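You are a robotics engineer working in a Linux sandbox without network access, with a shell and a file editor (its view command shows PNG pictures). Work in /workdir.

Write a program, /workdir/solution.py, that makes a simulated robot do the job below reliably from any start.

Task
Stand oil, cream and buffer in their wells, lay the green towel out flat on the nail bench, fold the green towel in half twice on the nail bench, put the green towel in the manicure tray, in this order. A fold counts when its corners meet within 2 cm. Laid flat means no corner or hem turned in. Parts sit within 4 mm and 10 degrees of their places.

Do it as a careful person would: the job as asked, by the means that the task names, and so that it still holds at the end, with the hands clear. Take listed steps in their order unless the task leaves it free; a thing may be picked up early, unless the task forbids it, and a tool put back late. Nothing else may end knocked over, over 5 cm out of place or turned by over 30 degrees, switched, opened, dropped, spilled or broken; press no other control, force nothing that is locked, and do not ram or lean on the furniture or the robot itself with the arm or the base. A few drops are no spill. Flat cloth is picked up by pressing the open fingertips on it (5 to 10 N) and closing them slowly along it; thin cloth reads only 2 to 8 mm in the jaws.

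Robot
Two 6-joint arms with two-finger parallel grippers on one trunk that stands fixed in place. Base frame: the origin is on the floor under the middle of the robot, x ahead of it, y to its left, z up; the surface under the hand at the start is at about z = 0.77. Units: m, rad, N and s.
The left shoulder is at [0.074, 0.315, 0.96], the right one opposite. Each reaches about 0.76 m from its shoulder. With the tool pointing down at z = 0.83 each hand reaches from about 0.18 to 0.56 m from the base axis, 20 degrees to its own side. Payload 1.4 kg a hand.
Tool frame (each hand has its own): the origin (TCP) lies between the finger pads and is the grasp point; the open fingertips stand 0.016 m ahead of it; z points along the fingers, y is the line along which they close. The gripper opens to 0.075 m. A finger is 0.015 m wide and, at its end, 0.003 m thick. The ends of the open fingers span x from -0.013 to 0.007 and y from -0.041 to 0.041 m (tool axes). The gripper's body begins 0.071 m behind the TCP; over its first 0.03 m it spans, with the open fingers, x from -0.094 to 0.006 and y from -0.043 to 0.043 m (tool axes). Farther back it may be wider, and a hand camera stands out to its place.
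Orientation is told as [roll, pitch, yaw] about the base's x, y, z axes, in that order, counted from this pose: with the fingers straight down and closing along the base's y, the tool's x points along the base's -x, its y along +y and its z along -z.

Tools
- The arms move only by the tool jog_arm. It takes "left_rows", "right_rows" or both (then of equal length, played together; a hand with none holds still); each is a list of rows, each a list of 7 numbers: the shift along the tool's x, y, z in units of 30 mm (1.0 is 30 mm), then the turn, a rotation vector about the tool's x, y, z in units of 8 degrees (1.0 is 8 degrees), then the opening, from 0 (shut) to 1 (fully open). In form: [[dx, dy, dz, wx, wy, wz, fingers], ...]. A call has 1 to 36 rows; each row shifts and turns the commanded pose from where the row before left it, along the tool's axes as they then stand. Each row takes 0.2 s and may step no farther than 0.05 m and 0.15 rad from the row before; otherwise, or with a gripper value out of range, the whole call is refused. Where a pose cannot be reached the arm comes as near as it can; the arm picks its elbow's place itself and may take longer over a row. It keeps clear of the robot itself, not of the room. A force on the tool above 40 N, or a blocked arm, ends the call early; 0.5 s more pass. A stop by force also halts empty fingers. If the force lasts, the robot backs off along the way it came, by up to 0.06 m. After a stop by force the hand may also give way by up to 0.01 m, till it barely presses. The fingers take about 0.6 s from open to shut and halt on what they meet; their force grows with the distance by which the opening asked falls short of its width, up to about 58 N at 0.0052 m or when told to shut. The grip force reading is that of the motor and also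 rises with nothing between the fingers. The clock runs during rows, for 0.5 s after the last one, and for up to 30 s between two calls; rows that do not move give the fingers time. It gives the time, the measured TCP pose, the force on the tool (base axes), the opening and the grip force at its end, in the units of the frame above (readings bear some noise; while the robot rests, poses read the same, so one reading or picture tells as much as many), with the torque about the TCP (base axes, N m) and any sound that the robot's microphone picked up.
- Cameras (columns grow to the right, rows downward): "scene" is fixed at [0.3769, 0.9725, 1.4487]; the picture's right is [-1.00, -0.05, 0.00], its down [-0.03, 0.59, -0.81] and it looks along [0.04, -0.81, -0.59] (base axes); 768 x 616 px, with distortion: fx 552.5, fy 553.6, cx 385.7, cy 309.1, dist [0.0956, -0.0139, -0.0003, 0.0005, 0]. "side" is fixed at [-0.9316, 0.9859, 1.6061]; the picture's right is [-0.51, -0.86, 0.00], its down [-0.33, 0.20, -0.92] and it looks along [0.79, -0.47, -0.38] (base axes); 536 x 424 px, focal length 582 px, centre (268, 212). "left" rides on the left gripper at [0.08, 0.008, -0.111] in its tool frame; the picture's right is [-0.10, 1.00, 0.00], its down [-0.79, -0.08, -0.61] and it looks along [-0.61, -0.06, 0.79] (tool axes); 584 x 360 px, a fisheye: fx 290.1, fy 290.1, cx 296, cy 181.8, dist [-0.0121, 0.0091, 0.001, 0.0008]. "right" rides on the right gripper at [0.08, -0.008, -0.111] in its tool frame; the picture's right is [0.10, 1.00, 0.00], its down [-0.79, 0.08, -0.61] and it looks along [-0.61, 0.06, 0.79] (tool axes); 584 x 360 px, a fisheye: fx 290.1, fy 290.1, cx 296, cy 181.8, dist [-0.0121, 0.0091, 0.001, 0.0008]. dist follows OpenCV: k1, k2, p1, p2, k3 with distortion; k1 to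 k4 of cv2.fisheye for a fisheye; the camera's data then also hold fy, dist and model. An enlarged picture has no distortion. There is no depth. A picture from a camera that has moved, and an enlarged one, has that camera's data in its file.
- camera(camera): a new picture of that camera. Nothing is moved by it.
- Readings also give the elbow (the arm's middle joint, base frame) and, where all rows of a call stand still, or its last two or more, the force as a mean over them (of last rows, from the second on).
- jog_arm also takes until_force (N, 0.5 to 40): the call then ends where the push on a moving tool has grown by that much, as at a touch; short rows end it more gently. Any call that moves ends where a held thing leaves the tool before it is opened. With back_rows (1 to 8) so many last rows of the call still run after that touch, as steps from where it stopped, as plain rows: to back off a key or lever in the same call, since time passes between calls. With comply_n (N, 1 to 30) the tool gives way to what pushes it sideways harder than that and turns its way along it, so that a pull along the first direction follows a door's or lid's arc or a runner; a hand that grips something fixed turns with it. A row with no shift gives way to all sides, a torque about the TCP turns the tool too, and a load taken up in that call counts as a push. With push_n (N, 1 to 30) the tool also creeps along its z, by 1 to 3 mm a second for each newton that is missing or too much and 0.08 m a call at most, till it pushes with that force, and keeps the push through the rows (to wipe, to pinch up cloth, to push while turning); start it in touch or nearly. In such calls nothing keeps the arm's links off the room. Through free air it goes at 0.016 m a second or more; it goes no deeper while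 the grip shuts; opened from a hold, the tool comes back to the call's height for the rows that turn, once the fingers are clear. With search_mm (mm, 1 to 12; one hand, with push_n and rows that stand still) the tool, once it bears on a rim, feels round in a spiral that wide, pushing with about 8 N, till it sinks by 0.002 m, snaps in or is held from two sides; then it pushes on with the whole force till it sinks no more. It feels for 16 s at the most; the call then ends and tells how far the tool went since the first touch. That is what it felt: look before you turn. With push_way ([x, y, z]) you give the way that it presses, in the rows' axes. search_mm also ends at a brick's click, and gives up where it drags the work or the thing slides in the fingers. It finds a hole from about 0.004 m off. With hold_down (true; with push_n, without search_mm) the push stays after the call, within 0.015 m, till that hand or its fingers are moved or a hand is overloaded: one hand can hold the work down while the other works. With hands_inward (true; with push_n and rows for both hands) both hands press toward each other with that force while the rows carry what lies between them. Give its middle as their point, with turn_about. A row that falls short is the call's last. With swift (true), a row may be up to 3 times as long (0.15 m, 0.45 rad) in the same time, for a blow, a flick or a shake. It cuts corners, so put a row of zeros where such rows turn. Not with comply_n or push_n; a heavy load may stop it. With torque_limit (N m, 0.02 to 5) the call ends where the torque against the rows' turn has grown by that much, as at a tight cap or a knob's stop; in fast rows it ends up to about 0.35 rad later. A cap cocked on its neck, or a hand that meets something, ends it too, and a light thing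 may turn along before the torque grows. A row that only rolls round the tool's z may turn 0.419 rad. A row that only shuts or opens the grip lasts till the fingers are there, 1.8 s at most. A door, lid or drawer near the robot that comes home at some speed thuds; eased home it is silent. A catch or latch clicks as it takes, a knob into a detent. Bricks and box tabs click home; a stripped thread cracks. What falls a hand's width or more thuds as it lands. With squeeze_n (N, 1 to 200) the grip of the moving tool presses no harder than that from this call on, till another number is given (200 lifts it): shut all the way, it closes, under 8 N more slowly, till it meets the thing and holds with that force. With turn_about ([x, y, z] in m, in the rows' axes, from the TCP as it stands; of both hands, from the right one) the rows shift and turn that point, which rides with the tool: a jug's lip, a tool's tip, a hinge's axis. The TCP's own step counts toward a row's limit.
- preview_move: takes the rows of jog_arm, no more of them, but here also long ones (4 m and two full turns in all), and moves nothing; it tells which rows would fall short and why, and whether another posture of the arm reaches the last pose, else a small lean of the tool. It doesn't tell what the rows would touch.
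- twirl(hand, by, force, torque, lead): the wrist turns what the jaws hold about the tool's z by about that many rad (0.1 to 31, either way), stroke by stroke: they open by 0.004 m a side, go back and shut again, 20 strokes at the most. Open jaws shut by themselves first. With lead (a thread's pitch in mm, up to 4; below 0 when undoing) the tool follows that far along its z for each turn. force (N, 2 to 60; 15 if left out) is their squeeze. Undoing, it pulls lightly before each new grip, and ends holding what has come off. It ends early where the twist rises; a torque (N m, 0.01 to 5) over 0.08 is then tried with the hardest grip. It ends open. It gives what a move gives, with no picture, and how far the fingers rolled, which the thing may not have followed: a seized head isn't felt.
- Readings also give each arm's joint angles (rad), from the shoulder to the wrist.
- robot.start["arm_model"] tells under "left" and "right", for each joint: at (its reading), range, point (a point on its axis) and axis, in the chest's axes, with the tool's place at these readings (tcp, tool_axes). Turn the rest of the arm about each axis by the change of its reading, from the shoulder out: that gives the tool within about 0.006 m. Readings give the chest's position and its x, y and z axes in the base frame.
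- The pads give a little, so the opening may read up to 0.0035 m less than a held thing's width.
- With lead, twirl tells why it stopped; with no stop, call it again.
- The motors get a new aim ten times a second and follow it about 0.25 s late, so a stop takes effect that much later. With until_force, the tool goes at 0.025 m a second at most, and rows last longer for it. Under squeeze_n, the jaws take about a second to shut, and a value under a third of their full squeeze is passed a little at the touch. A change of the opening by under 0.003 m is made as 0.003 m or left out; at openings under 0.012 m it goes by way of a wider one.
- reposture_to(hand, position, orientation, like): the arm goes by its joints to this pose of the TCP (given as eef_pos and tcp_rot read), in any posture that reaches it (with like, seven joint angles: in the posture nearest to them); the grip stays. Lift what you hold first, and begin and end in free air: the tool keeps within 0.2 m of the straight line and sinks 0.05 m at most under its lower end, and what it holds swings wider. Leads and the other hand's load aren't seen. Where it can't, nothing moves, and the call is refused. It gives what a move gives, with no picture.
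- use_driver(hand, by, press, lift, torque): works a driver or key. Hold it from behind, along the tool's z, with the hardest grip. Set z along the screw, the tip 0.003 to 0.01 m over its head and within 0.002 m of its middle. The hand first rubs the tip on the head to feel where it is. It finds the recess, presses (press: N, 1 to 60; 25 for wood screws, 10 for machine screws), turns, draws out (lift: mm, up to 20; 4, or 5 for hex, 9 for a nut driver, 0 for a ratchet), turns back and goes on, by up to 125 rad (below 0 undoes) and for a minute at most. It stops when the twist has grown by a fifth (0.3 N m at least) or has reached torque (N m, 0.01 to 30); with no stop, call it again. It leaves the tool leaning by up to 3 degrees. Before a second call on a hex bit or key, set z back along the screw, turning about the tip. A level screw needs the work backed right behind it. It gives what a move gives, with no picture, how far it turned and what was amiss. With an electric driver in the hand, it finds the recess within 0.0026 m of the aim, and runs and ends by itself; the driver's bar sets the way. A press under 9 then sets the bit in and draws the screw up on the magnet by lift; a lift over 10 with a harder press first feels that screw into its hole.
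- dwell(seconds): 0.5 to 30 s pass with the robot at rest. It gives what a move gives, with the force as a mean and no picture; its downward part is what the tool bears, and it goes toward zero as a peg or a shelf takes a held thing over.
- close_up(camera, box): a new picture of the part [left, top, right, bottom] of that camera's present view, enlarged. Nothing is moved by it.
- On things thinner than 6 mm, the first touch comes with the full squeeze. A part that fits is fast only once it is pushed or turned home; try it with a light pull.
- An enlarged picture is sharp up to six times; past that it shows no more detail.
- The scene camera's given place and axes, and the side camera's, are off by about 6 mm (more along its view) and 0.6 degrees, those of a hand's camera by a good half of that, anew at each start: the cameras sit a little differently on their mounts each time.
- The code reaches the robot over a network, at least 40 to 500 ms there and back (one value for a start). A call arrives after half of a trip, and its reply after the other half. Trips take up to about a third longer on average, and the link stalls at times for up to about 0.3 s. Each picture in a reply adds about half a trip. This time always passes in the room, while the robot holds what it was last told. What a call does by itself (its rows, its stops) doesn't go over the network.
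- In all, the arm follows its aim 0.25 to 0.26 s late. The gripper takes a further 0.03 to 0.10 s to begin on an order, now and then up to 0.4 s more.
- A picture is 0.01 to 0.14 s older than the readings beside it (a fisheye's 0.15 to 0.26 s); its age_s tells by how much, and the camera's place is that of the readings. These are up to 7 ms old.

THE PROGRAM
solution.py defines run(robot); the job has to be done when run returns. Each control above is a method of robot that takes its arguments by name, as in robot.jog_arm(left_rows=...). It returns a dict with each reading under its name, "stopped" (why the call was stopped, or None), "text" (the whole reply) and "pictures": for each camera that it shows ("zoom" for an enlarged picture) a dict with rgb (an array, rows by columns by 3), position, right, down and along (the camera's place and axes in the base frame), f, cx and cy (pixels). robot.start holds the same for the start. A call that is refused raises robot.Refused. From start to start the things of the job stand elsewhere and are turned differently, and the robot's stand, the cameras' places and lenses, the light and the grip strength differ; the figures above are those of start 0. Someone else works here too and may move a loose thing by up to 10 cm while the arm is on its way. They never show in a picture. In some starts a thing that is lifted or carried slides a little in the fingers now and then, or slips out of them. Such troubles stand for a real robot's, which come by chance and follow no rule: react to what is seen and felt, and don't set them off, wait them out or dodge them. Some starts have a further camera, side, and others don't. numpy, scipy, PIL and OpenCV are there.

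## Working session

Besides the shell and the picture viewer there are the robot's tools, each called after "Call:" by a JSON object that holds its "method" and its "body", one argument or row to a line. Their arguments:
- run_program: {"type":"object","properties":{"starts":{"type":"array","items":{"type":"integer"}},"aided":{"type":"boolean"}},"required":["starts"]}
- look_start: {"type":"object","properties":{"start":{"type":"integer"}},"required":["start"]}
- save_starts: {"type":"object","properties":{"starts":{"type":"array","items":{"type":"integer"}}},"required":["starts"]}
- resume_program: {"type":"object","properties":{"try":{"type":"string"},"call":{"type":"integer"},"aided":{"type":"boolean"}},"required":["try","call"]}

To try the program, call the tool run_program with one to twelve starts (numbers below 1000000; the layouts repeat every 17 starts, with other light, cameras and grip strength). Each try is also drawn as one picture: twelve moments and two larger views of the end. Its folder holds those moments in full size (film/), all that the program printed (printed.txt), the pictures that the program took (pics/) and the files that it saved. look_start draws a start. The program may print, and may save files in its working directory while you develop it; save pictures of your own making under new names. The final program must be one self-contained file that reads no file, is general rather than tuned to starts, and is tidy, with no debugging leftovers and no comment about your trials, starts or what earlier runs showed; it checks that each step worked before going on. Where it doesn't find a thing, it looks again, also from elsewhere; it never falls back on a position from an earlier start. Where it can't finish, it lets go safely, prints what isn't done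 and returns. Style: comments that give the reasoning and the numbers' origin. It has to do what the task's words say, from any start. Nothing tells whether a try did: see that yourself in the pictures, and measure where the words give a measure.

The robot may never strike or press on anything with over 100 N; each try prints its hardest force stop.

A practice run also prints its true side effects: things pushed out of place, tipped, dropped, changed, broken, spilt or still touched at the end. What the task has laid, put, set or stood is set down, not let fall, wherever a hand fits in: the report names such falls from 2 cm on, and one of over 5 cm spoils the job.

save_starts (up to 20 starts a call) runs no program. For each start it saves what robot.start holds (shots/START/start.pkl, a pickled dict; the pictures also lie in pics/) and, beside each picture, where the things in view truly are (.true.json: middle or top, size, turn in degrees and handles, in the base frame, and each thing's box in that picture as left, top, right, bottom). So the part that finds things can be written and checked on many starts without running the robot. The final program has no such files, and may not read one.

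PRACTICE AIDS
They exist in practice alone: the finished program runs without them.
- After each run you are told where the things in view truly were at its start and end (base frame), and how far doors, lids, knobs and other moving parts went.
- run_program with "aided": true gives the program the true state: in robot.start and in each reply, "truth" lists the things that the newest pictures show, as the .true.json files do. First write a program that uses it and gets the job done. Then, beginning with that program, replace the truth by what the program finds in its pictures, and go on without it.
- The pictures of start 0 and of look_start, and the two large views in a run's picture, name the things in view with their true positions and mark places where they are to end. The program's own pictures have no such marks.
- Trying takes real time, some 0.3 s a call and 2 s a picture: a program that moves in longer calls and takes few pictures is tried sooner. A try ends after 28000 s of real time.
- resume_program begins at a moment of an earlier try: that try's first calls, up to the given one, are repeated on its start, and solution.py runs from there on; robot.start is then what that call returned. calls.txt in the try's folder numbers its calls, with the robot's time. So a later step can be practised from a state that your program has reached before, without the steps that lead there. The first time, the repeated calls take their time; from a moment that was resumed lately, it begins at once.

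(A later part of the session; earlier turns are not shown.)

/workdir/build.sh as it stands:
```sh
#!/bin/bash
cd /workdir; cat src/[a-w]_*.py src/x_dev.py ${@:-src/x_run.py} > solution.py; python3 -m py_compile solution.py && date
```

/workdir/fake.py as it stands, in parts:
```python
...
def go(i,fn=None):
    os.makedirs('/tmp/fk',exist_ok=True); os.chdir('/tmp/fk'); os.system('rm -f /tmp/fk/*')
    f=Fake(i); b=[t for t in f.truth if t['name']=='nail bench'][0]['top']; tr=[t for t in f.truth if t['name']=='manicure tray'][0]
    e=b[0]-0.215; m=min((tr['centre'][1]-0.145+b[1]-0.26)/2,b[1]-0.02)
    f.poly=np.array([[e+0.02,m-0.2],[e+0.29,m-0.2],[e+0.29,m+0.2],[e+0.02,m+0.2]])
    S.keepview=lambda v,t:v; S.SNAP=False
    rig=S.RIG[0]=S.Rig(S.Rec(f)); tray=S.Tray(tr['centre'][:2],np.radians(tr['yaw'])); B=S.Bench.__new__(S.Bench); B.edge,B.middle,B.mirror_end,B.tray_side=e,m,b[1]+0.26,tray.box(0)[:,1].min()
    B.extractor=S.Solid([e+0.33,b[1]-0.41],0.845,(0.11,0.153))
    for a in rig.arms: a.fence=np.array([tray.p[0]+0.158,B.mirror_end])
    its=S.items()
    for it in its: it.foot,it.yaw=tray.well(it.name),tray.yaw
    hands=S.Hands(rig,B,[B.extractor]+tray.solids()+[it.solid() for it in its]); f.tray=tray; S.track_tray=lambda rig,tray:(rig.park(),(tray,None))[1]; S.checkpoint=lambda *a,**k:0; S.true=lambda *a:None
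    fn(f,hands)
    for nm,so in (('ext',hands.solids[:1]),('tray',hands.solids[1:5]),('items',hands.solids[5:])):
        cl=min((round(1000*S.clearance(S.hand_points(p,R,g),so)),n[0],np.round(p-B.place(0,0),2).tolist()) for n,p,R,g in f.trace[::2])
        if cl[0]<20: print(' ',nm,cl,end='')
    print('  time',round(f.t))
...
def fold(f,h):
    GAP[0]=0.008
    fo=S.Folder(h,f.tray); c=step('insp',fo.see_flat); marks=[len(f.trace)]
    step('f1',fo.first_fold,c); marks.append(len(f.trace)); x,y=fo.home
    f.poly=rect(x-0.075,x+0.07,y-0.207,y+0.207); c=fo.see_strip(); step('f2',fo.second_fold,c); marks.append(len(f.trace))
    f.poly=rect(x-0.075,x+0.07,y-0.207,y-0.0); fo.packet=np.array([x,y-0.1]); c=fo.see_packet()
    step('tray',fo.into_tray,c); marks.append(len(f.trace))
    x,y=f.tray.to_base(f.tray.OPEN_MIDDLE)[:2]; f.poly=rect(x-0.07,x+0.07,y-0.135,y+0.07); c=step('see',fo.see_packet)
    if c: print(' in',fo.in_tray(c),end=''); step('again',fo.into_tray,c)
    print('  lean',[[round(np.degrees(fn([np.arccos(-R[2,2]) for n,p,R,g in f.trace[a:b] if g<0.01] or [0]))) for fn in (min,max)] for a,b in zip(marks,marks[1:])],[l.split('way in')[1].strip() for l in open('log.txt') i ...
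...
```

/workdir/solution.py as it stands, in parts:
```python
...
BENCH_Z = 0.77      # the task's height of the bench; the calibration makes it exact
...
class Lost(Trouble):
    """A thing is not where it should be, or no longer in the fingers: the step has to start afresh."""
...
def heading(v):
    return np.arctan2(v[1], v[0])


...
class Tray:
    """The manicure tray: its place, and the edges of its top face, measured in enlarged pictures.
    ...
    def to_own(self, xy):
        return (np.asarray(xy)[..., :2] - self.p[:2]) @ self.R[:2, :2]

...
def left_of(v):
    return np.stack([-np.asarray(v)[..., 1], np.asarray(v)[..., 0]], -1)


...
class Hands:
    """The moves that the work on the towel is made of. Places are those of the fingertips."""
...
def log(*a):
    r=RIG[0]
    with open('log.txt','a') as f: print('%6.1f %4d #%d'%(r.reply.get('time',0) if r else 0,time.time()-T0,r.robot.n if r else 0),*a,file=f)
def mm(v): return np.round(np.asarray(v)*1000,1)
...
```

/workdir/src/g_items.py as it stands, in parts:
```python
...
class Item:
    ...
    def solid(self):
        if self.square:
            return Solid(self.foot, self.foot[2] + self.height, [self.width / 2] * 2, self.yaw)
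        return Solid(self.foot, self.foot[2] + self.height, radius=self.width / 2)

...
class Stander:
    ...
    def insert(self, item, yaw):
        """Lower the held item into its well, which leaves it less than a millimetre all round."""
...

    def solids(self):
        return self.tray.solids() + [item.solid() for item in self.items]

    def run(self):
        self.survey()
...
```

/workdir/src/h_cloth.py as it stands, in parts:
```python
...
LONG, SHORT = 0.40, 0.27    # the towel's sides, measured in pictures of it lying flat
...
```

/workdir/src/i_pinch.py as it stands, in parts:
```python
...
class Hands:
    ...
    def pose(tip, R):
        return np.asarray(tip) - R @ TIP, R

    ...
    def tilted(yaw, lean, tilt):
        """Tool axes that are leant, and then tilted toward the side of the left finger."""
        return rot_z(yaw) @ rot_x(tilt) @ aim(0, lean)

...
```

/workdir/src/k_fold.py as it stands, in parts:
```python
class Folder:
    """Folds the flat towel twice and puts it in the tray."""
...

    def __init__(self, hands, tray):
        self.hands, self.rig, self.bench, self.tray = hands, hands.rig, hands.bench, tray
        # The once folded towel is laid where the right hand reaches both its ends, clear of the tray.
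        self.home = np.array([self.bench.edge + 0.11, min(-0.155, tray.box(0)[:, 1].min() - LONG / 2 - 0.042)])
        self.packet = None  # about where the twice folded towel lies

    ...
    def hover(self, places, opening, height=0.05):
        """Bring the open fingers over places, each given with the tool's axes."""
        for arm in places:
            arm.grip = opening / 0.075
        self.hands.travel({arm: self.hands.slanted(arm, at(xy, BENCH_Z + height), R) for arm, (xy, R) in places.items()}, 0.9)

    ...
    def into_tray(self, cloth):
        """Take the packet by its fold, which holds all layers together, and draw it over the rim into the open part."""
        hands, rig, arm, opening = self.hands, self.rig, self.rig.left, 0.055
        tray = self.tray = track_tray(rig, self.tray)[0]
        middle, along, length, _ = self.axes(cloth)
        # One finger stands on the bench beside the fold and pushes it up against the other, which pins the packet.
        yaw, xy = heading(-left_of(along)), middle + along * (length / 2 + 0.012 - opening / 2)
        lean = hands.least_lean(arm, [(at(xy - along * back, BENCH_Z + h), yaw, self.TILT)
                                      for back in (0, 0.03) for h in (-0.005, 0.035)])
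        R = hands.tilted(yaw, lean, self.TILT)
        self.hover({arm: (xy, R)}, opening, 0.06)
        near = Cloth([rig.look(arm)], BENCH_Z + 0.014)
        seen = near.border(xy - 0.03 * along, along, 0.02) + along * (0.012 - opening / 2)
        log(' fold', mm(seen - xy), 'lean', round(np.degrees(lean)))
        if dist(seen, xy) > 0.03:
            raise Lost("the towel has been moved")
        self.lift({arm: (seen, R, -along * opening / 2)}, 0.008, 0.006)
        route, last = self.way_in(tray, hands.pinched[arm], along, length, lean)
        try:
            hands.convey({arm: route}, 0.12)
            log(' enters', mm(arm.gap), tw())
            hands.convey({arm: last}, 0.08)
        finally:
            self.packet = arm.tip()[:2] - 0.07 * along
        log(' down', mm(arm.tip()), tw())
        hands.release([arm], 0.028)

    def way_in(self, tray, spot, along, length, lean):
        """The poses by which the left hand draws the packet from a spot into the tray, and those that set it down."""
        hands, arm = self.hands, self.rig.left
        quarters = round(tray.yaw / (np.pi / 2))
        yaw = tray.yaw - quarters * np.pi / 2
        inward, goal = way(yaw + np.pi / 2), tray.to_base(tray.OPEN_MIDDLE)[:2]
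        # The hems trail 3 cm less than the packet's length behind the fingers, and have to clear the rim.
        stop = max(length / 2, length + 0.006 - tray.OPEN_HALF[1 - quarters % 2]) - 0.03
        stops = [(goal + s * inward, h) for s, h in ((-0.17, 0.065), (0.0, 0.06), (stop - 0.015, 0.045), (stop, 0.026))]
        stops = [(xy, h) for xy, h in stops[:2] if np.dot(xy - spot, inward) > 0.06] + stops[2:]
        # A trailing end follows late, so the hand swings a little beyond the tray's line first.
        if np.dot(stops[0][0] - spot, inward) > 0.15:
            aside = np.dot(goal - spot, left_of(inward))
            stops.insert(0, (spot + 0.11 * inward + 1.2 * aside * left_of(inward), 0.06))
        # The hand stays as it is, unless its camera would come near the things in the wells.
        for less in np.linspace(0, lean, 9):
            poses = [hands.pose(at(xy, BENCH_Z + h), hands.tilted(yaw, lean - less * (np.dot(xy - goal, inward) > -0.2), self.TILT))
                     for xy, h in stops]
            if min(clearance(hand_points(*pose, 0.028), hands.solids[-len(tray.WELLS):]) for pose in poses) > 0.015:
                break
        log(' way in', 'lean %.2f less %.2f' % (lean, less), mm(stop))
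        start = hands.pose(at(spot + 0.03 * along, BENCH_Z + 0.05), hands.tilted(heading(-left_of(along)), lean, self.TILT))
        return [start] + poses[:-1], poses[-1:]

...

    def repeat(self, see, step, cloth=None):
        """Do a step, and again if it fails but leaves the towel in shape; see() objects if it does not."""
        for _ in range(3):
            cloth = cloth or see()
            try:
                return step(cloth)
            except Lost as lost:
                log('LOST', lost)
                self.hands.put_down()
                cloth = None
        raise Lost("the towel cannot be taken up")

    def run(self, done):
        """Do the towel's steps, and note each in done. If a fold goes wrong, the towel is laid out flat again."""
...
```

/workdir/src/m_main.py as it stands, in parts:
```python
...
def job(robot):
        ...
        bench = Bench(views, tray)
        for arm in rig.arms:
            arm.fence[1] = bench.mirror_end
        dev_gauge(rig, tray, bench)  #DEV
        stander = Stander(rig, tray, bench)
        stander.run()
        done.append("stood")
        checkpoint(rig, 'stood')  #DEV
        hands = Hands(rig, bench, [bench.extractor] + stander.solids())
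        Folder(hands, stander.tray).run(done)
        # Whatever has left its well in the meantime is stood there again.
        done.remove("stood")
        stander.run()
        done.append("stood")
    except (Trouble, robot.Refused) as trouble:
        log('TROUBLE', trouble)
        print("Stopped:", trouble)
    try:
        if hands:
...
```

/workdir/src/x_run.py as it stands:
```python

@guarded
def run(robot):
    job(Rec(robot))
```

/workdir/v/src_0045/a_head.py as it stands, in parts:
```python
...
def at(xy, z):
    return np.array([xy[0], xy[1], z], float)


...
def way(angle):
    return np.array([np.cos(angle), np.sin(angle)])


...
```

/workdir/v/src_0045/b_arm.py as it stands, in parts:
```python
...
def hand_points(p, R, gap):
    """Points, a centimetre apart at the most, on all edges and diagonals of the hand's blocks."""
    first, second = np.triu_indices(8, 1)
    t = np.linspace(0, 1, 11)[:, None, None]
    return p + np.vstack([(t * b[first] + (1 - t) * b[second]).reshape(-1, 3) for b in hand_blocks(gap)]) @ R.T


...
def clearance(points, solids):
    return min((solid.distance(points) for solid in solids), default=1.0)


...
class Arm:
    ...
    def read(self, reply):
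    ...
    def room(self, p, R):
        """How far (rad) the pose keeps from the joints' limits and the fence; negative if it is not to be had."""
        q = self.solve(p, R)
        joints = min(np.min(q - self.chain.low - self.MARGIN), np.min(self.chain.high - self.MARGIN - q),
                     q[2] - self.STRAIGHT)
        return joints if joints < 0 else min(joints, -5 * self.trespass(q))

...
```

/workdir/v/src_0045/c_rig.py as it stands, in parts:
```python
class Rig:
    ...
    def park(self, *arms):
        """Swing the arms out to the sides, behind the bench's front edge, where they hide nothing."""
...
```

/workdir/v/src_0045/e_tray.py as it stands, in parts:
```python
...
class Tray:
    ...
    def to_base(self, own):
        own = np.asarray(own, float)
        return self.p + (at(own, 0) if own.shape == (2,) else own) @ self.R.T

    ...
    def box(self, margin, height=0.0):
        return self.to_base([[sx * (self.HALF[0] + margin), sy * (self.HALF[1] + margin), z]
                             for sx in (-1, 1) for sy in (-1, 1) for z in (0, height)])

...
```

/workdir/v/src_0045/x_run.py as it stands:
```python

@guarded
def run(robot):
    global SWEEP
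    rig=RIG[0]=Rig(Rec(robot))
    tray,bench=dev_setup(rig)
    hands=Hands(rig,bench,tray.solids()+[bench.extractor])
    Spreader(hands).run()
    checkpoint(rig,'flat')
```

```bash
cd /workdir && python3 - <<'EOF'
def sub(path,old,new):
    s=open(path).read(); assert s.count(old)==1,(path,old,s.count(old)); open(path,'w').write(s.replace(old,new))
p='src/k_fold.py'
sub(p,'''        # The once folded towel is laid where the right hand reaches both its ends, clear of the tray.
        self.home = np.array([self.bench.edge + 0.11, min(-0.155, tray.box(0)[:, 1].min() - LONG / 2 - 0.042)])
''','''        # The once folded towel is laid where the right hand reaches its left end and the left hand its middle.
        self.home = np.array([min(self.bench.edge + 0.11, 0.5), min(-0.14, tray.box(0)[:, 1].min() - LONG / 2 - 0.042)])
''')
EOF
./build.sh; (python3 fake.py fold 0 1 2 3 4 5 6 7 8 > /tmp/o1 2>&1 & python3 fake.py fold 9 10 11 12 13 14 15 16 > /tmp/o2 2>&1; wait); cat /tmp/o1 /tmp/o2 | cut -c1-260;  (python3 fake.py spread 0 1 3 4 > /tmp/o1 2>&1 & python3 fake.py spread 10 12 14 15 > /tmp/o2 2>&1; wait); cat /tmp/o1 /tmp/o2 | cut -c1-260
```

```text
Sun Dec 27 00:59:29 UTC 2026
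start 0 in False  lean [[0, 24], [14, 48], [17, 26]] ['lean 0.03 less 0.03 73.5']  tray (0, 'l', [0.16, 0.43, 0.02])  items (-7, 'l', [0.16, 0.43, 0.02])  time 122
start 1 in True  lean [[0, 24], [14, 48], [21, 26]] ['lean 0.18 less 0.00 69.0']  tray (17, 'l', [0.19, 0.53, 0.02])  items (3, 'l', [0.18, 0.5, 0.02])  time 121
start 2 in True  lean [[0, 24], [14, 48], [25, 26]] ['lean 0.33 less 0.00 69.7', 'lean 0.53 less 0.00 69.7', 'lean 0.00 less 0.00 69.7']  tray (16, 'l', [0.13, 0.43, 0.02])  time 119
start 3 in True  lean [[0, 30], [22, 50], [33, 34]] ['lean 0.00 less 0.00 69.0']  tray (16, 'l', [0.13, 0.43, 0.02])  time 117
start 4 in True  lean [[0, 24], [14, 48], [25, 26]] ['lean 0.00 less 0.00 69.0']  tray (16, 'r', [0.13, 0.16, 0.02])  time 116
start 5 in True  lean [[0, 24], [14, 47], [25, 26]] ['lean 0.33 less 0.00 69.7', 'lean 0.00 less 0.00 69.0']  tray (17, 'l', [0.13, 0.43, 0.02])  time 119
start 6 in True  lean [[0, 24], [14, 48], [25, 26]] ['lean 0.33 less 0.00 69.7', 'lean 0.00 less 0.00 69.7']  tray (16, 'l', [0.13, 0.42, 0.02])  time 119
start 7 in True  lean [[0, 24], [14, 47], [25, 26]] ['lean 0.53 less 0.00 69.7', 'lean 0.00 less 0.00 69.0', 'lean 0.33 less 0.00 69.7', 'lean 0.00 less 0.00 69.0']  tray (16, 'l', [0.12, 0.42, 0.02])  time 118
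start 8 in True  lean [[0, 24], [14, 48], [21, 26]] ['lean 0.33 less 0.12 69.7', 'lean 0.18 less 0.00 69.0']  tray (17, 'l', [0.18, 0.46, 0.02])  items (1, 'l', [0.17, 0.43, 0.02])  time 120
start 9 in True  lean [[0, 30], [22, 50], [33, 34]] ['lean 0.53 less 0.00 69.7', 'lean 0.33 less 0.33 73.5', 'lean 0.00 less 0.00 69.7']  tray (16, 'l', [0.13, 0.43, 0.02])  time 117
start 10 in True  lean [[0, 35], [28, 52], [39, 40]] ['lean 0.65 less 0.00 69.7', 'lean 0.33 less 0.12 69.7', 'lean 0.00 less 0.00 69.0']  tray (15, 'l', [0.12, 0.42, 0.02])  time 118
start 11 in True  lean [[0, 34], [22, 50], [33, 34]] ['lean 0.33 less 0.00 69.7', 'lean 0.53 less 0.00 69.7', 'lean 0.00 less 0.00 69.7', 'lean 0.00 less 0.00 69.7']  tray (15, 'l', [0.13, 0.42, 0.02])  time 118
start 12 in True  lean [[0, 34], [22, 50], [33, 34]] ['lean 0.53 less 0.00 69.7', 'lean 0.53 less 0.00 69.7', 'lean 0.00 less 0.00 69.7']  tray (15, 'l', [0.12, 0.43, 0.02])  time 120
start 13 in True  lean [[0, 34], [22, 50], [33, 34]] ['lean 0.53 less 0.00 69.7', 'lean 0.00 less 0.00 69.7']  tray (15, 'l', [0.12, 0.43, 0.02])  time 119
start 14   tray Lost("a pose is out of the left arm's reach") [('into_tray', 1958), ('convey', 1554), ('move', 395)]
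   see Lost('the towel is not folded twice') [('see_packet', 1937), ('checked', 1821)]
  lean [[0, 24], [14, 48], [25, 25]] ['lean 0.33 less 0.12 69.7']  time 96
start 15 in True  lean [[0, 15], [14, 48], [18, 19]] ['lean 0.12 less 0.00 69.7', 'lean 0.00 less 0.00 69.7']  tray (16, 'l', [0.13, 0.43, 0.02])  time 114
start 16 in True  lean [[0, 29], [22, 50], [33, 34]] ['lean 0.53 less 0.00 69.7', 'lean 0.00 less 0.00 69.0']  tray (14, 'r', [0.13, 0.16, 0.02])  time 118
start 0  flat True  time 317
start 1  flat True  time 350
start 3  flat True  time 352
start 4  flat True  ext (19, 'r', [0.29, -0.17, 0.04])  tray (12, 'l', [0.04, 0.17, 0.02])  time 356
start 10  flat True  ext (14, 'r', [0.28, -0.17, 0.04])  tray (14, 'l', [0.04, 0.17, 0.02])  time 326
start 12  flat True  ext (17, 'r', [0.28, -0.17, 0.04])  tray (19, 'l', [0.04, 0.17, 0.02])  time 316
start 14  flat True  time 332
start 15  flat True  ext (10, 'r', [0.27, -0.19, 0.05])  tray (19, 'l', [0.04, 0.17, 0.02])  time 344
```

```bash
cd /workdir && sed -i "s#os.makedirs('/tmp/fk',exist_ok=True); os.chdir('/tmp/fk'); os.system('rm -f /tmp/fk/\*')#d='/tmp/fk%d'%i; os.makedirs(d,exist_ok=True); os.chdir(d); os.system('rm -f '+d+'/*')#" fake.py && cat > /tmp/t8.py <<'EOF'
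import sys; sys.path.insert(0,'/workdir')
import fake, solution as S, numpy as np
def f(fk,h):
    L,R=h.rig.arms; t=fk.tray; q=round(t.yaw/(np.pi/2)); yaw=t.yaw-q*np.pi/2; inw=S.way(yaw+np.pi/2); g=t.to_base(t.OPEN_MIDDLE)[:2]
    print(g,L.fence)
    for s,hh in ((-0.3,0.065),(-0.17,0.065),(-0.085,0.06),(0,0.06),(0.055,0.045),(0.07,0.026)):
        print(s,[(round(l,2),round(L.room(*(P:=h.pose(S.at(g+s*inw,0.77+hh),h.tilted(yaw,l,-0.28)))),2),round(1000*S.clearance(S.hand_points(*P,0.028),h.solids[-3:]))) for l in (0,0.1,0.2,0.3,0.45)])
for i in sys.argv[1:]: fake.go(int(i),lambda fk,h:(f(fk,h),h.rig.park()))
EOF
python3 /tmp/t8.py 14 1 8 0 | sed 's/np.float64//g'
```

```text
[0.4938 0.3911] [0.622 0.225]
-0.3 [(0, (-0.03), 150), (0.1, (0.39), 150), (0.2, (0.58), 151), (0.3, (0.62), 142), (0.45, (0.69), 132)]
-0.17 [(0, (-0.18), 84), (0.1, (-0.11), 75), (0.2, (-0.02), 65), (0.3, (0.07), 53), (0.45, (0.21), 35)]
-0.085 [(0, (-0.14), 79), (0.1, (-0.06), 70), (0.2, (0.02), 60), (0.3, (0.1), 48), (0.45, (0.24), 30)]
0 [(0, (-0.12), 71), (0.1, (-0.02), 62), (0.2, (0.06), 52), (0.3, (0.14), 40), (0.45, (0.28), 34)]
0.055 [(0, (-0.09), 56), (0.1, (0.01), 47), (0.2, (0.09), 37), (0.3, (0.18), 25), (0.45, (0.31), 7)]
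0.07 [(0, (-0.08), 38), (0.1, (0.03), 28), (0.2, (0.1), 19), (0.3, (0.19), 8), (0.45, (0.32), 0)]
  time 4
[0.499  0.3645] [0.627 0.175]
-0.3 [(0, (0.1), 150), (0.1, (0.45), 150), (0.2, (0.5), 151), (0.3, (0.53), 142), (0.45, (0.59), 132)]
-0.17 [(0, (-0.14), 84), (0.1, (-0.06), 75), (0.2, (0.02), 65), (0.3, (0.11), 53), (0.45, (0.25), 35)]
-0.085 [(0, (-0.12), 79), (0.1, (-0.04), 70), (0.2, (0.04), 60), (0.3, (0.12), 48), (0.45, (0.26), 30)]
0 [(0, (-0.14), 71), (0.1, (-0.04), 62), (0.2, (0.04), 52), (0.3, (0.12), 40), (0.45, (0.25), 34)]
0.055 [(0, (-0.14), 56), (0.1, (-0.03), 47), (0.2, (0.04), 37), (0.3, (0.13), 25), (0.45, (0.26), 7)]
0.07 [(0, (-0.14), 38), (0.1, (-0.03), 28), (0.2, (0.05), 19), (0.3, (0.13), 8), (0.45, (0.26), 0)]
  time 3
[0.492 0.343] [0.62  0.225]
-0.3 [(0, (0.27), 150), (0.1, (0.5), 150), (0.2, (0.69), 151), (0.3, (0.86), 142), (0.45, (1.1), 132)]
-0.17 [(0, (-0.11), 84), (0.1, (-0.04), 75), (0.2, (0.05), 65), (0.3, (0.14), 53), (0.45, (0.28), 35)]
-0.085 [(0, (-0.1), 79), (0.1, (-0.03), 70), (0.2, (0.05), 60), (0.3, (0.14), 48), (0.45, (0.28), 30)]
0 [(0, (-0.15), 71), (0.1, (-0.05), 62), (0.2, (0.02), 52), (0.3, (0.11), 40), (0.45, (0.24), 34)]
0.055 [(0, (-0.17), 56), (0.1, (-0.06), 47), (0.2, (0.02), 37), (0.3, (0.1), 25), (0.45, (0.23), 7)]
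0.07 [(0, (-0.17), 38), (0.1, (-0.07), 28), (0.2, (0.02), 19), (0.3, (0.1), 8), (0.45, (0.23), 0)]
  time 5
[0.4721 0.4131] [0.628 0.325]
-0.3 [(0, (0.37), 317), (0.1, (0.57), 317), (0.2, (0.74), 315), (0.3, (0.91), 314), (0.45, (1.15), 314)]
-0.17 [(0, (-0.01), 193), (0.1, (0.06), 193), (0.2, (0.15), 193), (0.3, (0.23), 193), (0.45, (0.38), 193)]
-0.085 [(0, (-0.01), 120), (0.1, (0.08), 120), (0.2, (0.16), 119), (0.3, (0.24), 118), (0.45, (0.38), 118)]
0 [(0, (0.01), 50), (0.1, (0.11), 50), (0.2, (0.19), 51), (0.3, (0.27), 55), (0.45, (0.41), 55)]
0.055 [(0, (0.03), 9), (0.1, (0.14), 10), (0.2, (0.22), 16), (0.3, (0.31), 19), (0.45, (0.44), 21)]
0.07 [(0, (0.04), 0), (0.1, (0.14), 0), (0.2, (0.23), 3), (0.3, (0.32), 3), (0.45, (0.45), 3)]
  time 3
```

```bash
cd /workdir && python3 - <<'EOF'
def sub(path,old,new):
    s=open(path).read(); assert s.count(old)==1,(path,old,s.count(old)); open(path,'w').write(s.replace(old,new))
p='src/k_fold.py'; s=open(p).read()
a,b=s.index("        # The hand stays as it is, unless its camera"),s.index("    def repeat(self")
s=s[:a]+'''        # The hand's axes change no more than it takes to keep 15 mm from the things in the wells, and off the mirror.
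        options = []
        for new, tilt in itertools.product(np.arange(0, hands.MOST_LEAN, 0.025), (self.TILT, 0.0, 0.15)):
            poses = [hands.pose(at(xy, BENCH_Z + h), hands.tilted(yaw, new, tilt) if np.dot(xy - goal, inward) > -0.1
                                else hands.tilted(yaw, lean, self.TILT)) for xy, h in stops]
            if min(arm.room(*pose) for pose in poses[-2:]) > 0:
                clear = min(clearance(hand_points(*pose, 0.028), self.standing) for pose in poses[-2:])
                options.append((min(clear, 0.015) - 0.002 * (abs(new - lean) + tilt), poses))
        if not options:
            raise Lost("the tray is out of the left hand's reach")
        poses = max(options, key=lambda option: option[0])[1]
        log(' way in', 'lean %.2f' % lean, np.round(poses[-1][1][:, 2], 2), mm(max(o[0] for o in options)), mm(stop))
        start = hands.pose(at(spot + 0.03 * along, BENCH_Z + 0.05), hands.tilted(heading(-left_of(along)), lean, self.TILT))
        return [start] + poses[:-1], poses[-1:]

    def in_tray(self, cloth):
        """Whether the packet lies within the tray's walls, and keeps off the wells."""
        own = self.tray.to_own(cloth.outline)
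        log(' beyond', mm(own.min(0)), mm(own.max(0)))
        return np.all(abs(own) < Tray.HALF + 0.002) and own[:, 1].max() < Tray.WELLS["cream"][1] - 0.01

'''+s[b:]; open(p,'w').write(s)
sub(p,'''    def __init__(self, hands, tray):
        self.hands, self.rig, self.bench, self.tray = hands, hands.rig, hands.bench, tray
''','''    def __init__(self, hands, tray, standing):
        self.hands, self.rig, self.bench, self.tray, self.standing = hands, hands.rig, hands.bench, tray, standing
''')
sub(p,'''        self.hover({arm: (xy, R)}, opening, 0.06)
''','''        if clearance(hand_points(*hands.pose(at(xy, BENCH_Z + 0.008), R), opening), self.standing) < 0.003:
            raise Lost("the hand has no room beside the towel")
        self.hover({arm: (xy, R)}, opening, 0.06)
''')
p='src/m_main.py'
sub(p,'''        hands = Hands(rig, bench, [bench.extractor] + stander.solids())
        Folder(hands, stander.tray).run(done)
''','''        standing = [item.solid() for item in stander.items]
        hands = Hands(rig, bench, [bench.extractor] + stander.tray.solids() + standing)
        Folder(hands, stander.tray, standing).run(done)
''')
sub('src/g_items.py','''    def solids(self):
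        return self.tray.solids() + [item.solid() for item in self.items]

''','')
sub('fake.py','S.Folder(h,f.tray)','S.Folder(h,f.tray,h.solids[-3:])')
EOF
./build.sh; (python3 fake.py fold 0 1 8 > /tmp/o1 2>&1 & python3 fake.py fold 10 14 15 > /tmp/o2 2>&1; wait); cat /tmp/o1 /tmp/o2 | cut -c1-260; python3 -m pyflakes solution.py 2>&1 | head
```

```text
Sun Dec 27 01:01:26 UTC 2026
start 0 in False   again Lost('the hand has no room beside the towel') [('into_tray', 1947)]
  lean [[0, 24], [14, 48], [19, 26]] ['lean 0.33 [ 0.31  0.16 -0.94] 14.4 73.5']  tray (11, 'l', [0.16, 0.44, 0.04])  items (15, 'l', [0.16, 0.44, 0.04])  time 102
start 1 in True  lean [[0, 24], [14, 48], [21, 26]] ['lean 0.33 [ 0.23 -0.27 -0.94] 15.4 69.7', 'lean 0.18 [ 0.18 -0.27 -0.95] 15.6 69.0']  tray (17, 'l', [0.18, 0.53, 0.02])  items (3, 'l', [0.18, 0.5, 0.02])  time 121
start 8 in True  lean [[0, 24], [14, 48], [21, 26]] ['lean 0.33 [ 0.21 -0.28 -0.94] 15.4 69.7', 'lean 0.18 [ 0.19 -0.28 -0.94] 15.5 69.0']  tray (17, 'l', [0.18, 0.46, 0.02])  items (1, 'l', [0.17, 0.43, 0.02])  time 120
start 10 in True  lean [[0, 35], [28, 52], [39, 40]] ['lean 0.65 [ 0.61 -0.21 -0.77] 15.6 69.7', 'lean 0.00 [ 0.03 -0.28 -0.96] 15.5 69.0']  tray (15, 'l', [0.12, 0.42, 0.02])  time 118
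start 14   tray Lost("a pose is out of the left arm's reach") [('into_tray', 1957), ('convey', 1551), ('move', 395)]
   see Lost('the towel is not folded twice') [('see_packet', 1934), ('checked', 1818)]
  lean [[0, 24], [14, 48], [25, 25]] ['lean 0.33 [ 0.25 -0.24 -0.94] 15.4 69.7']  time 96
start 15 in True  lean [[0, 15], [14, 48], [18, 19]] ['lean 0.12 [ 0.12 -0.27 -0.95] 15.6 69.7', 'lean 0.00 [ 0.   -0.28 -0.96] 15.6 69.7']  tray (16, 'l', [0.13, 0.43, 0.02])  time 114
python3.13: No module named pyflakes
```

```bash
cd /workdir && ls && ls src && wc -l src/*.py && cat build.sh
```

```text
__pycache__
an1.py
an2.py
an3.py
an4.py
an5.py
an6.py
big.py
build.sh
cache
cyc.py
fake.py
fit1.pkl
lg.py
pics
runs
rv.py
sh2.py
shots
showsn.py
solution.py
src
start0
sv.py
t_feat.py
t_items.py
t_loc.py
t_oil.py
t_reach.py
t_reach2.py
t_reach3.py
t_reach4.py
t_s2.py
t_shape.py
t_sight.py
t_tray.py
tools.py
tv.py
v
a_head.py
b_arm.py
c_rig.py
d_view.py
e_tray.py
f_cal.py
g_bench.py
g_items.py
h_cloth.py
i_pinch.py
j_spread.py
k_fold.py
m_main.py
x_arm.py
x_dev.py
x_exp.py
x_f1.py
x_f2.py
x_f3.py
x_f4.py
x_f5.py
x_fr.py
x_lib.py
x_none.py
x_p1.py
x_pv.py
x_run.py
x_vis.py
    77 src/a_head.py
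   225 src/b_arm.py
   186 src/c_rig.py
   115 src/d_view.py
   169 src/e_tray.py
   114 src/f_cal.py
    37 src/g_bench.py
   301 src/g_items.py
   164 src/h_cloth.py
   239 src/i_pinch.py
   161 src/j_spread.py
   250 src/k_fold.py
    39 src/m_main.py
    20 src/x_arm.py
   123 src/x_dev.py
    39 src/x_exp.py
    76 src/x_f1.py
    65 src/x_f2.py
    80 src/x_f3.py
    73 src/x_f4.py
    39 src/x_f5.py
    19 src/x_fr.py
    52 src/x_lib.py
     0 src/x_none.py
    12 src/x_p1.py
    38 src/x_pv.py
     4 src/x_run.py
    77 src/x_vis.py
  2794 total
#!/bin/bash
cd /workdir; cat src/[a-w]_*.py src/x_dev.py ${@:-src/x_run.py} > solution.py; python3 -m py_compile solution.py && date
```

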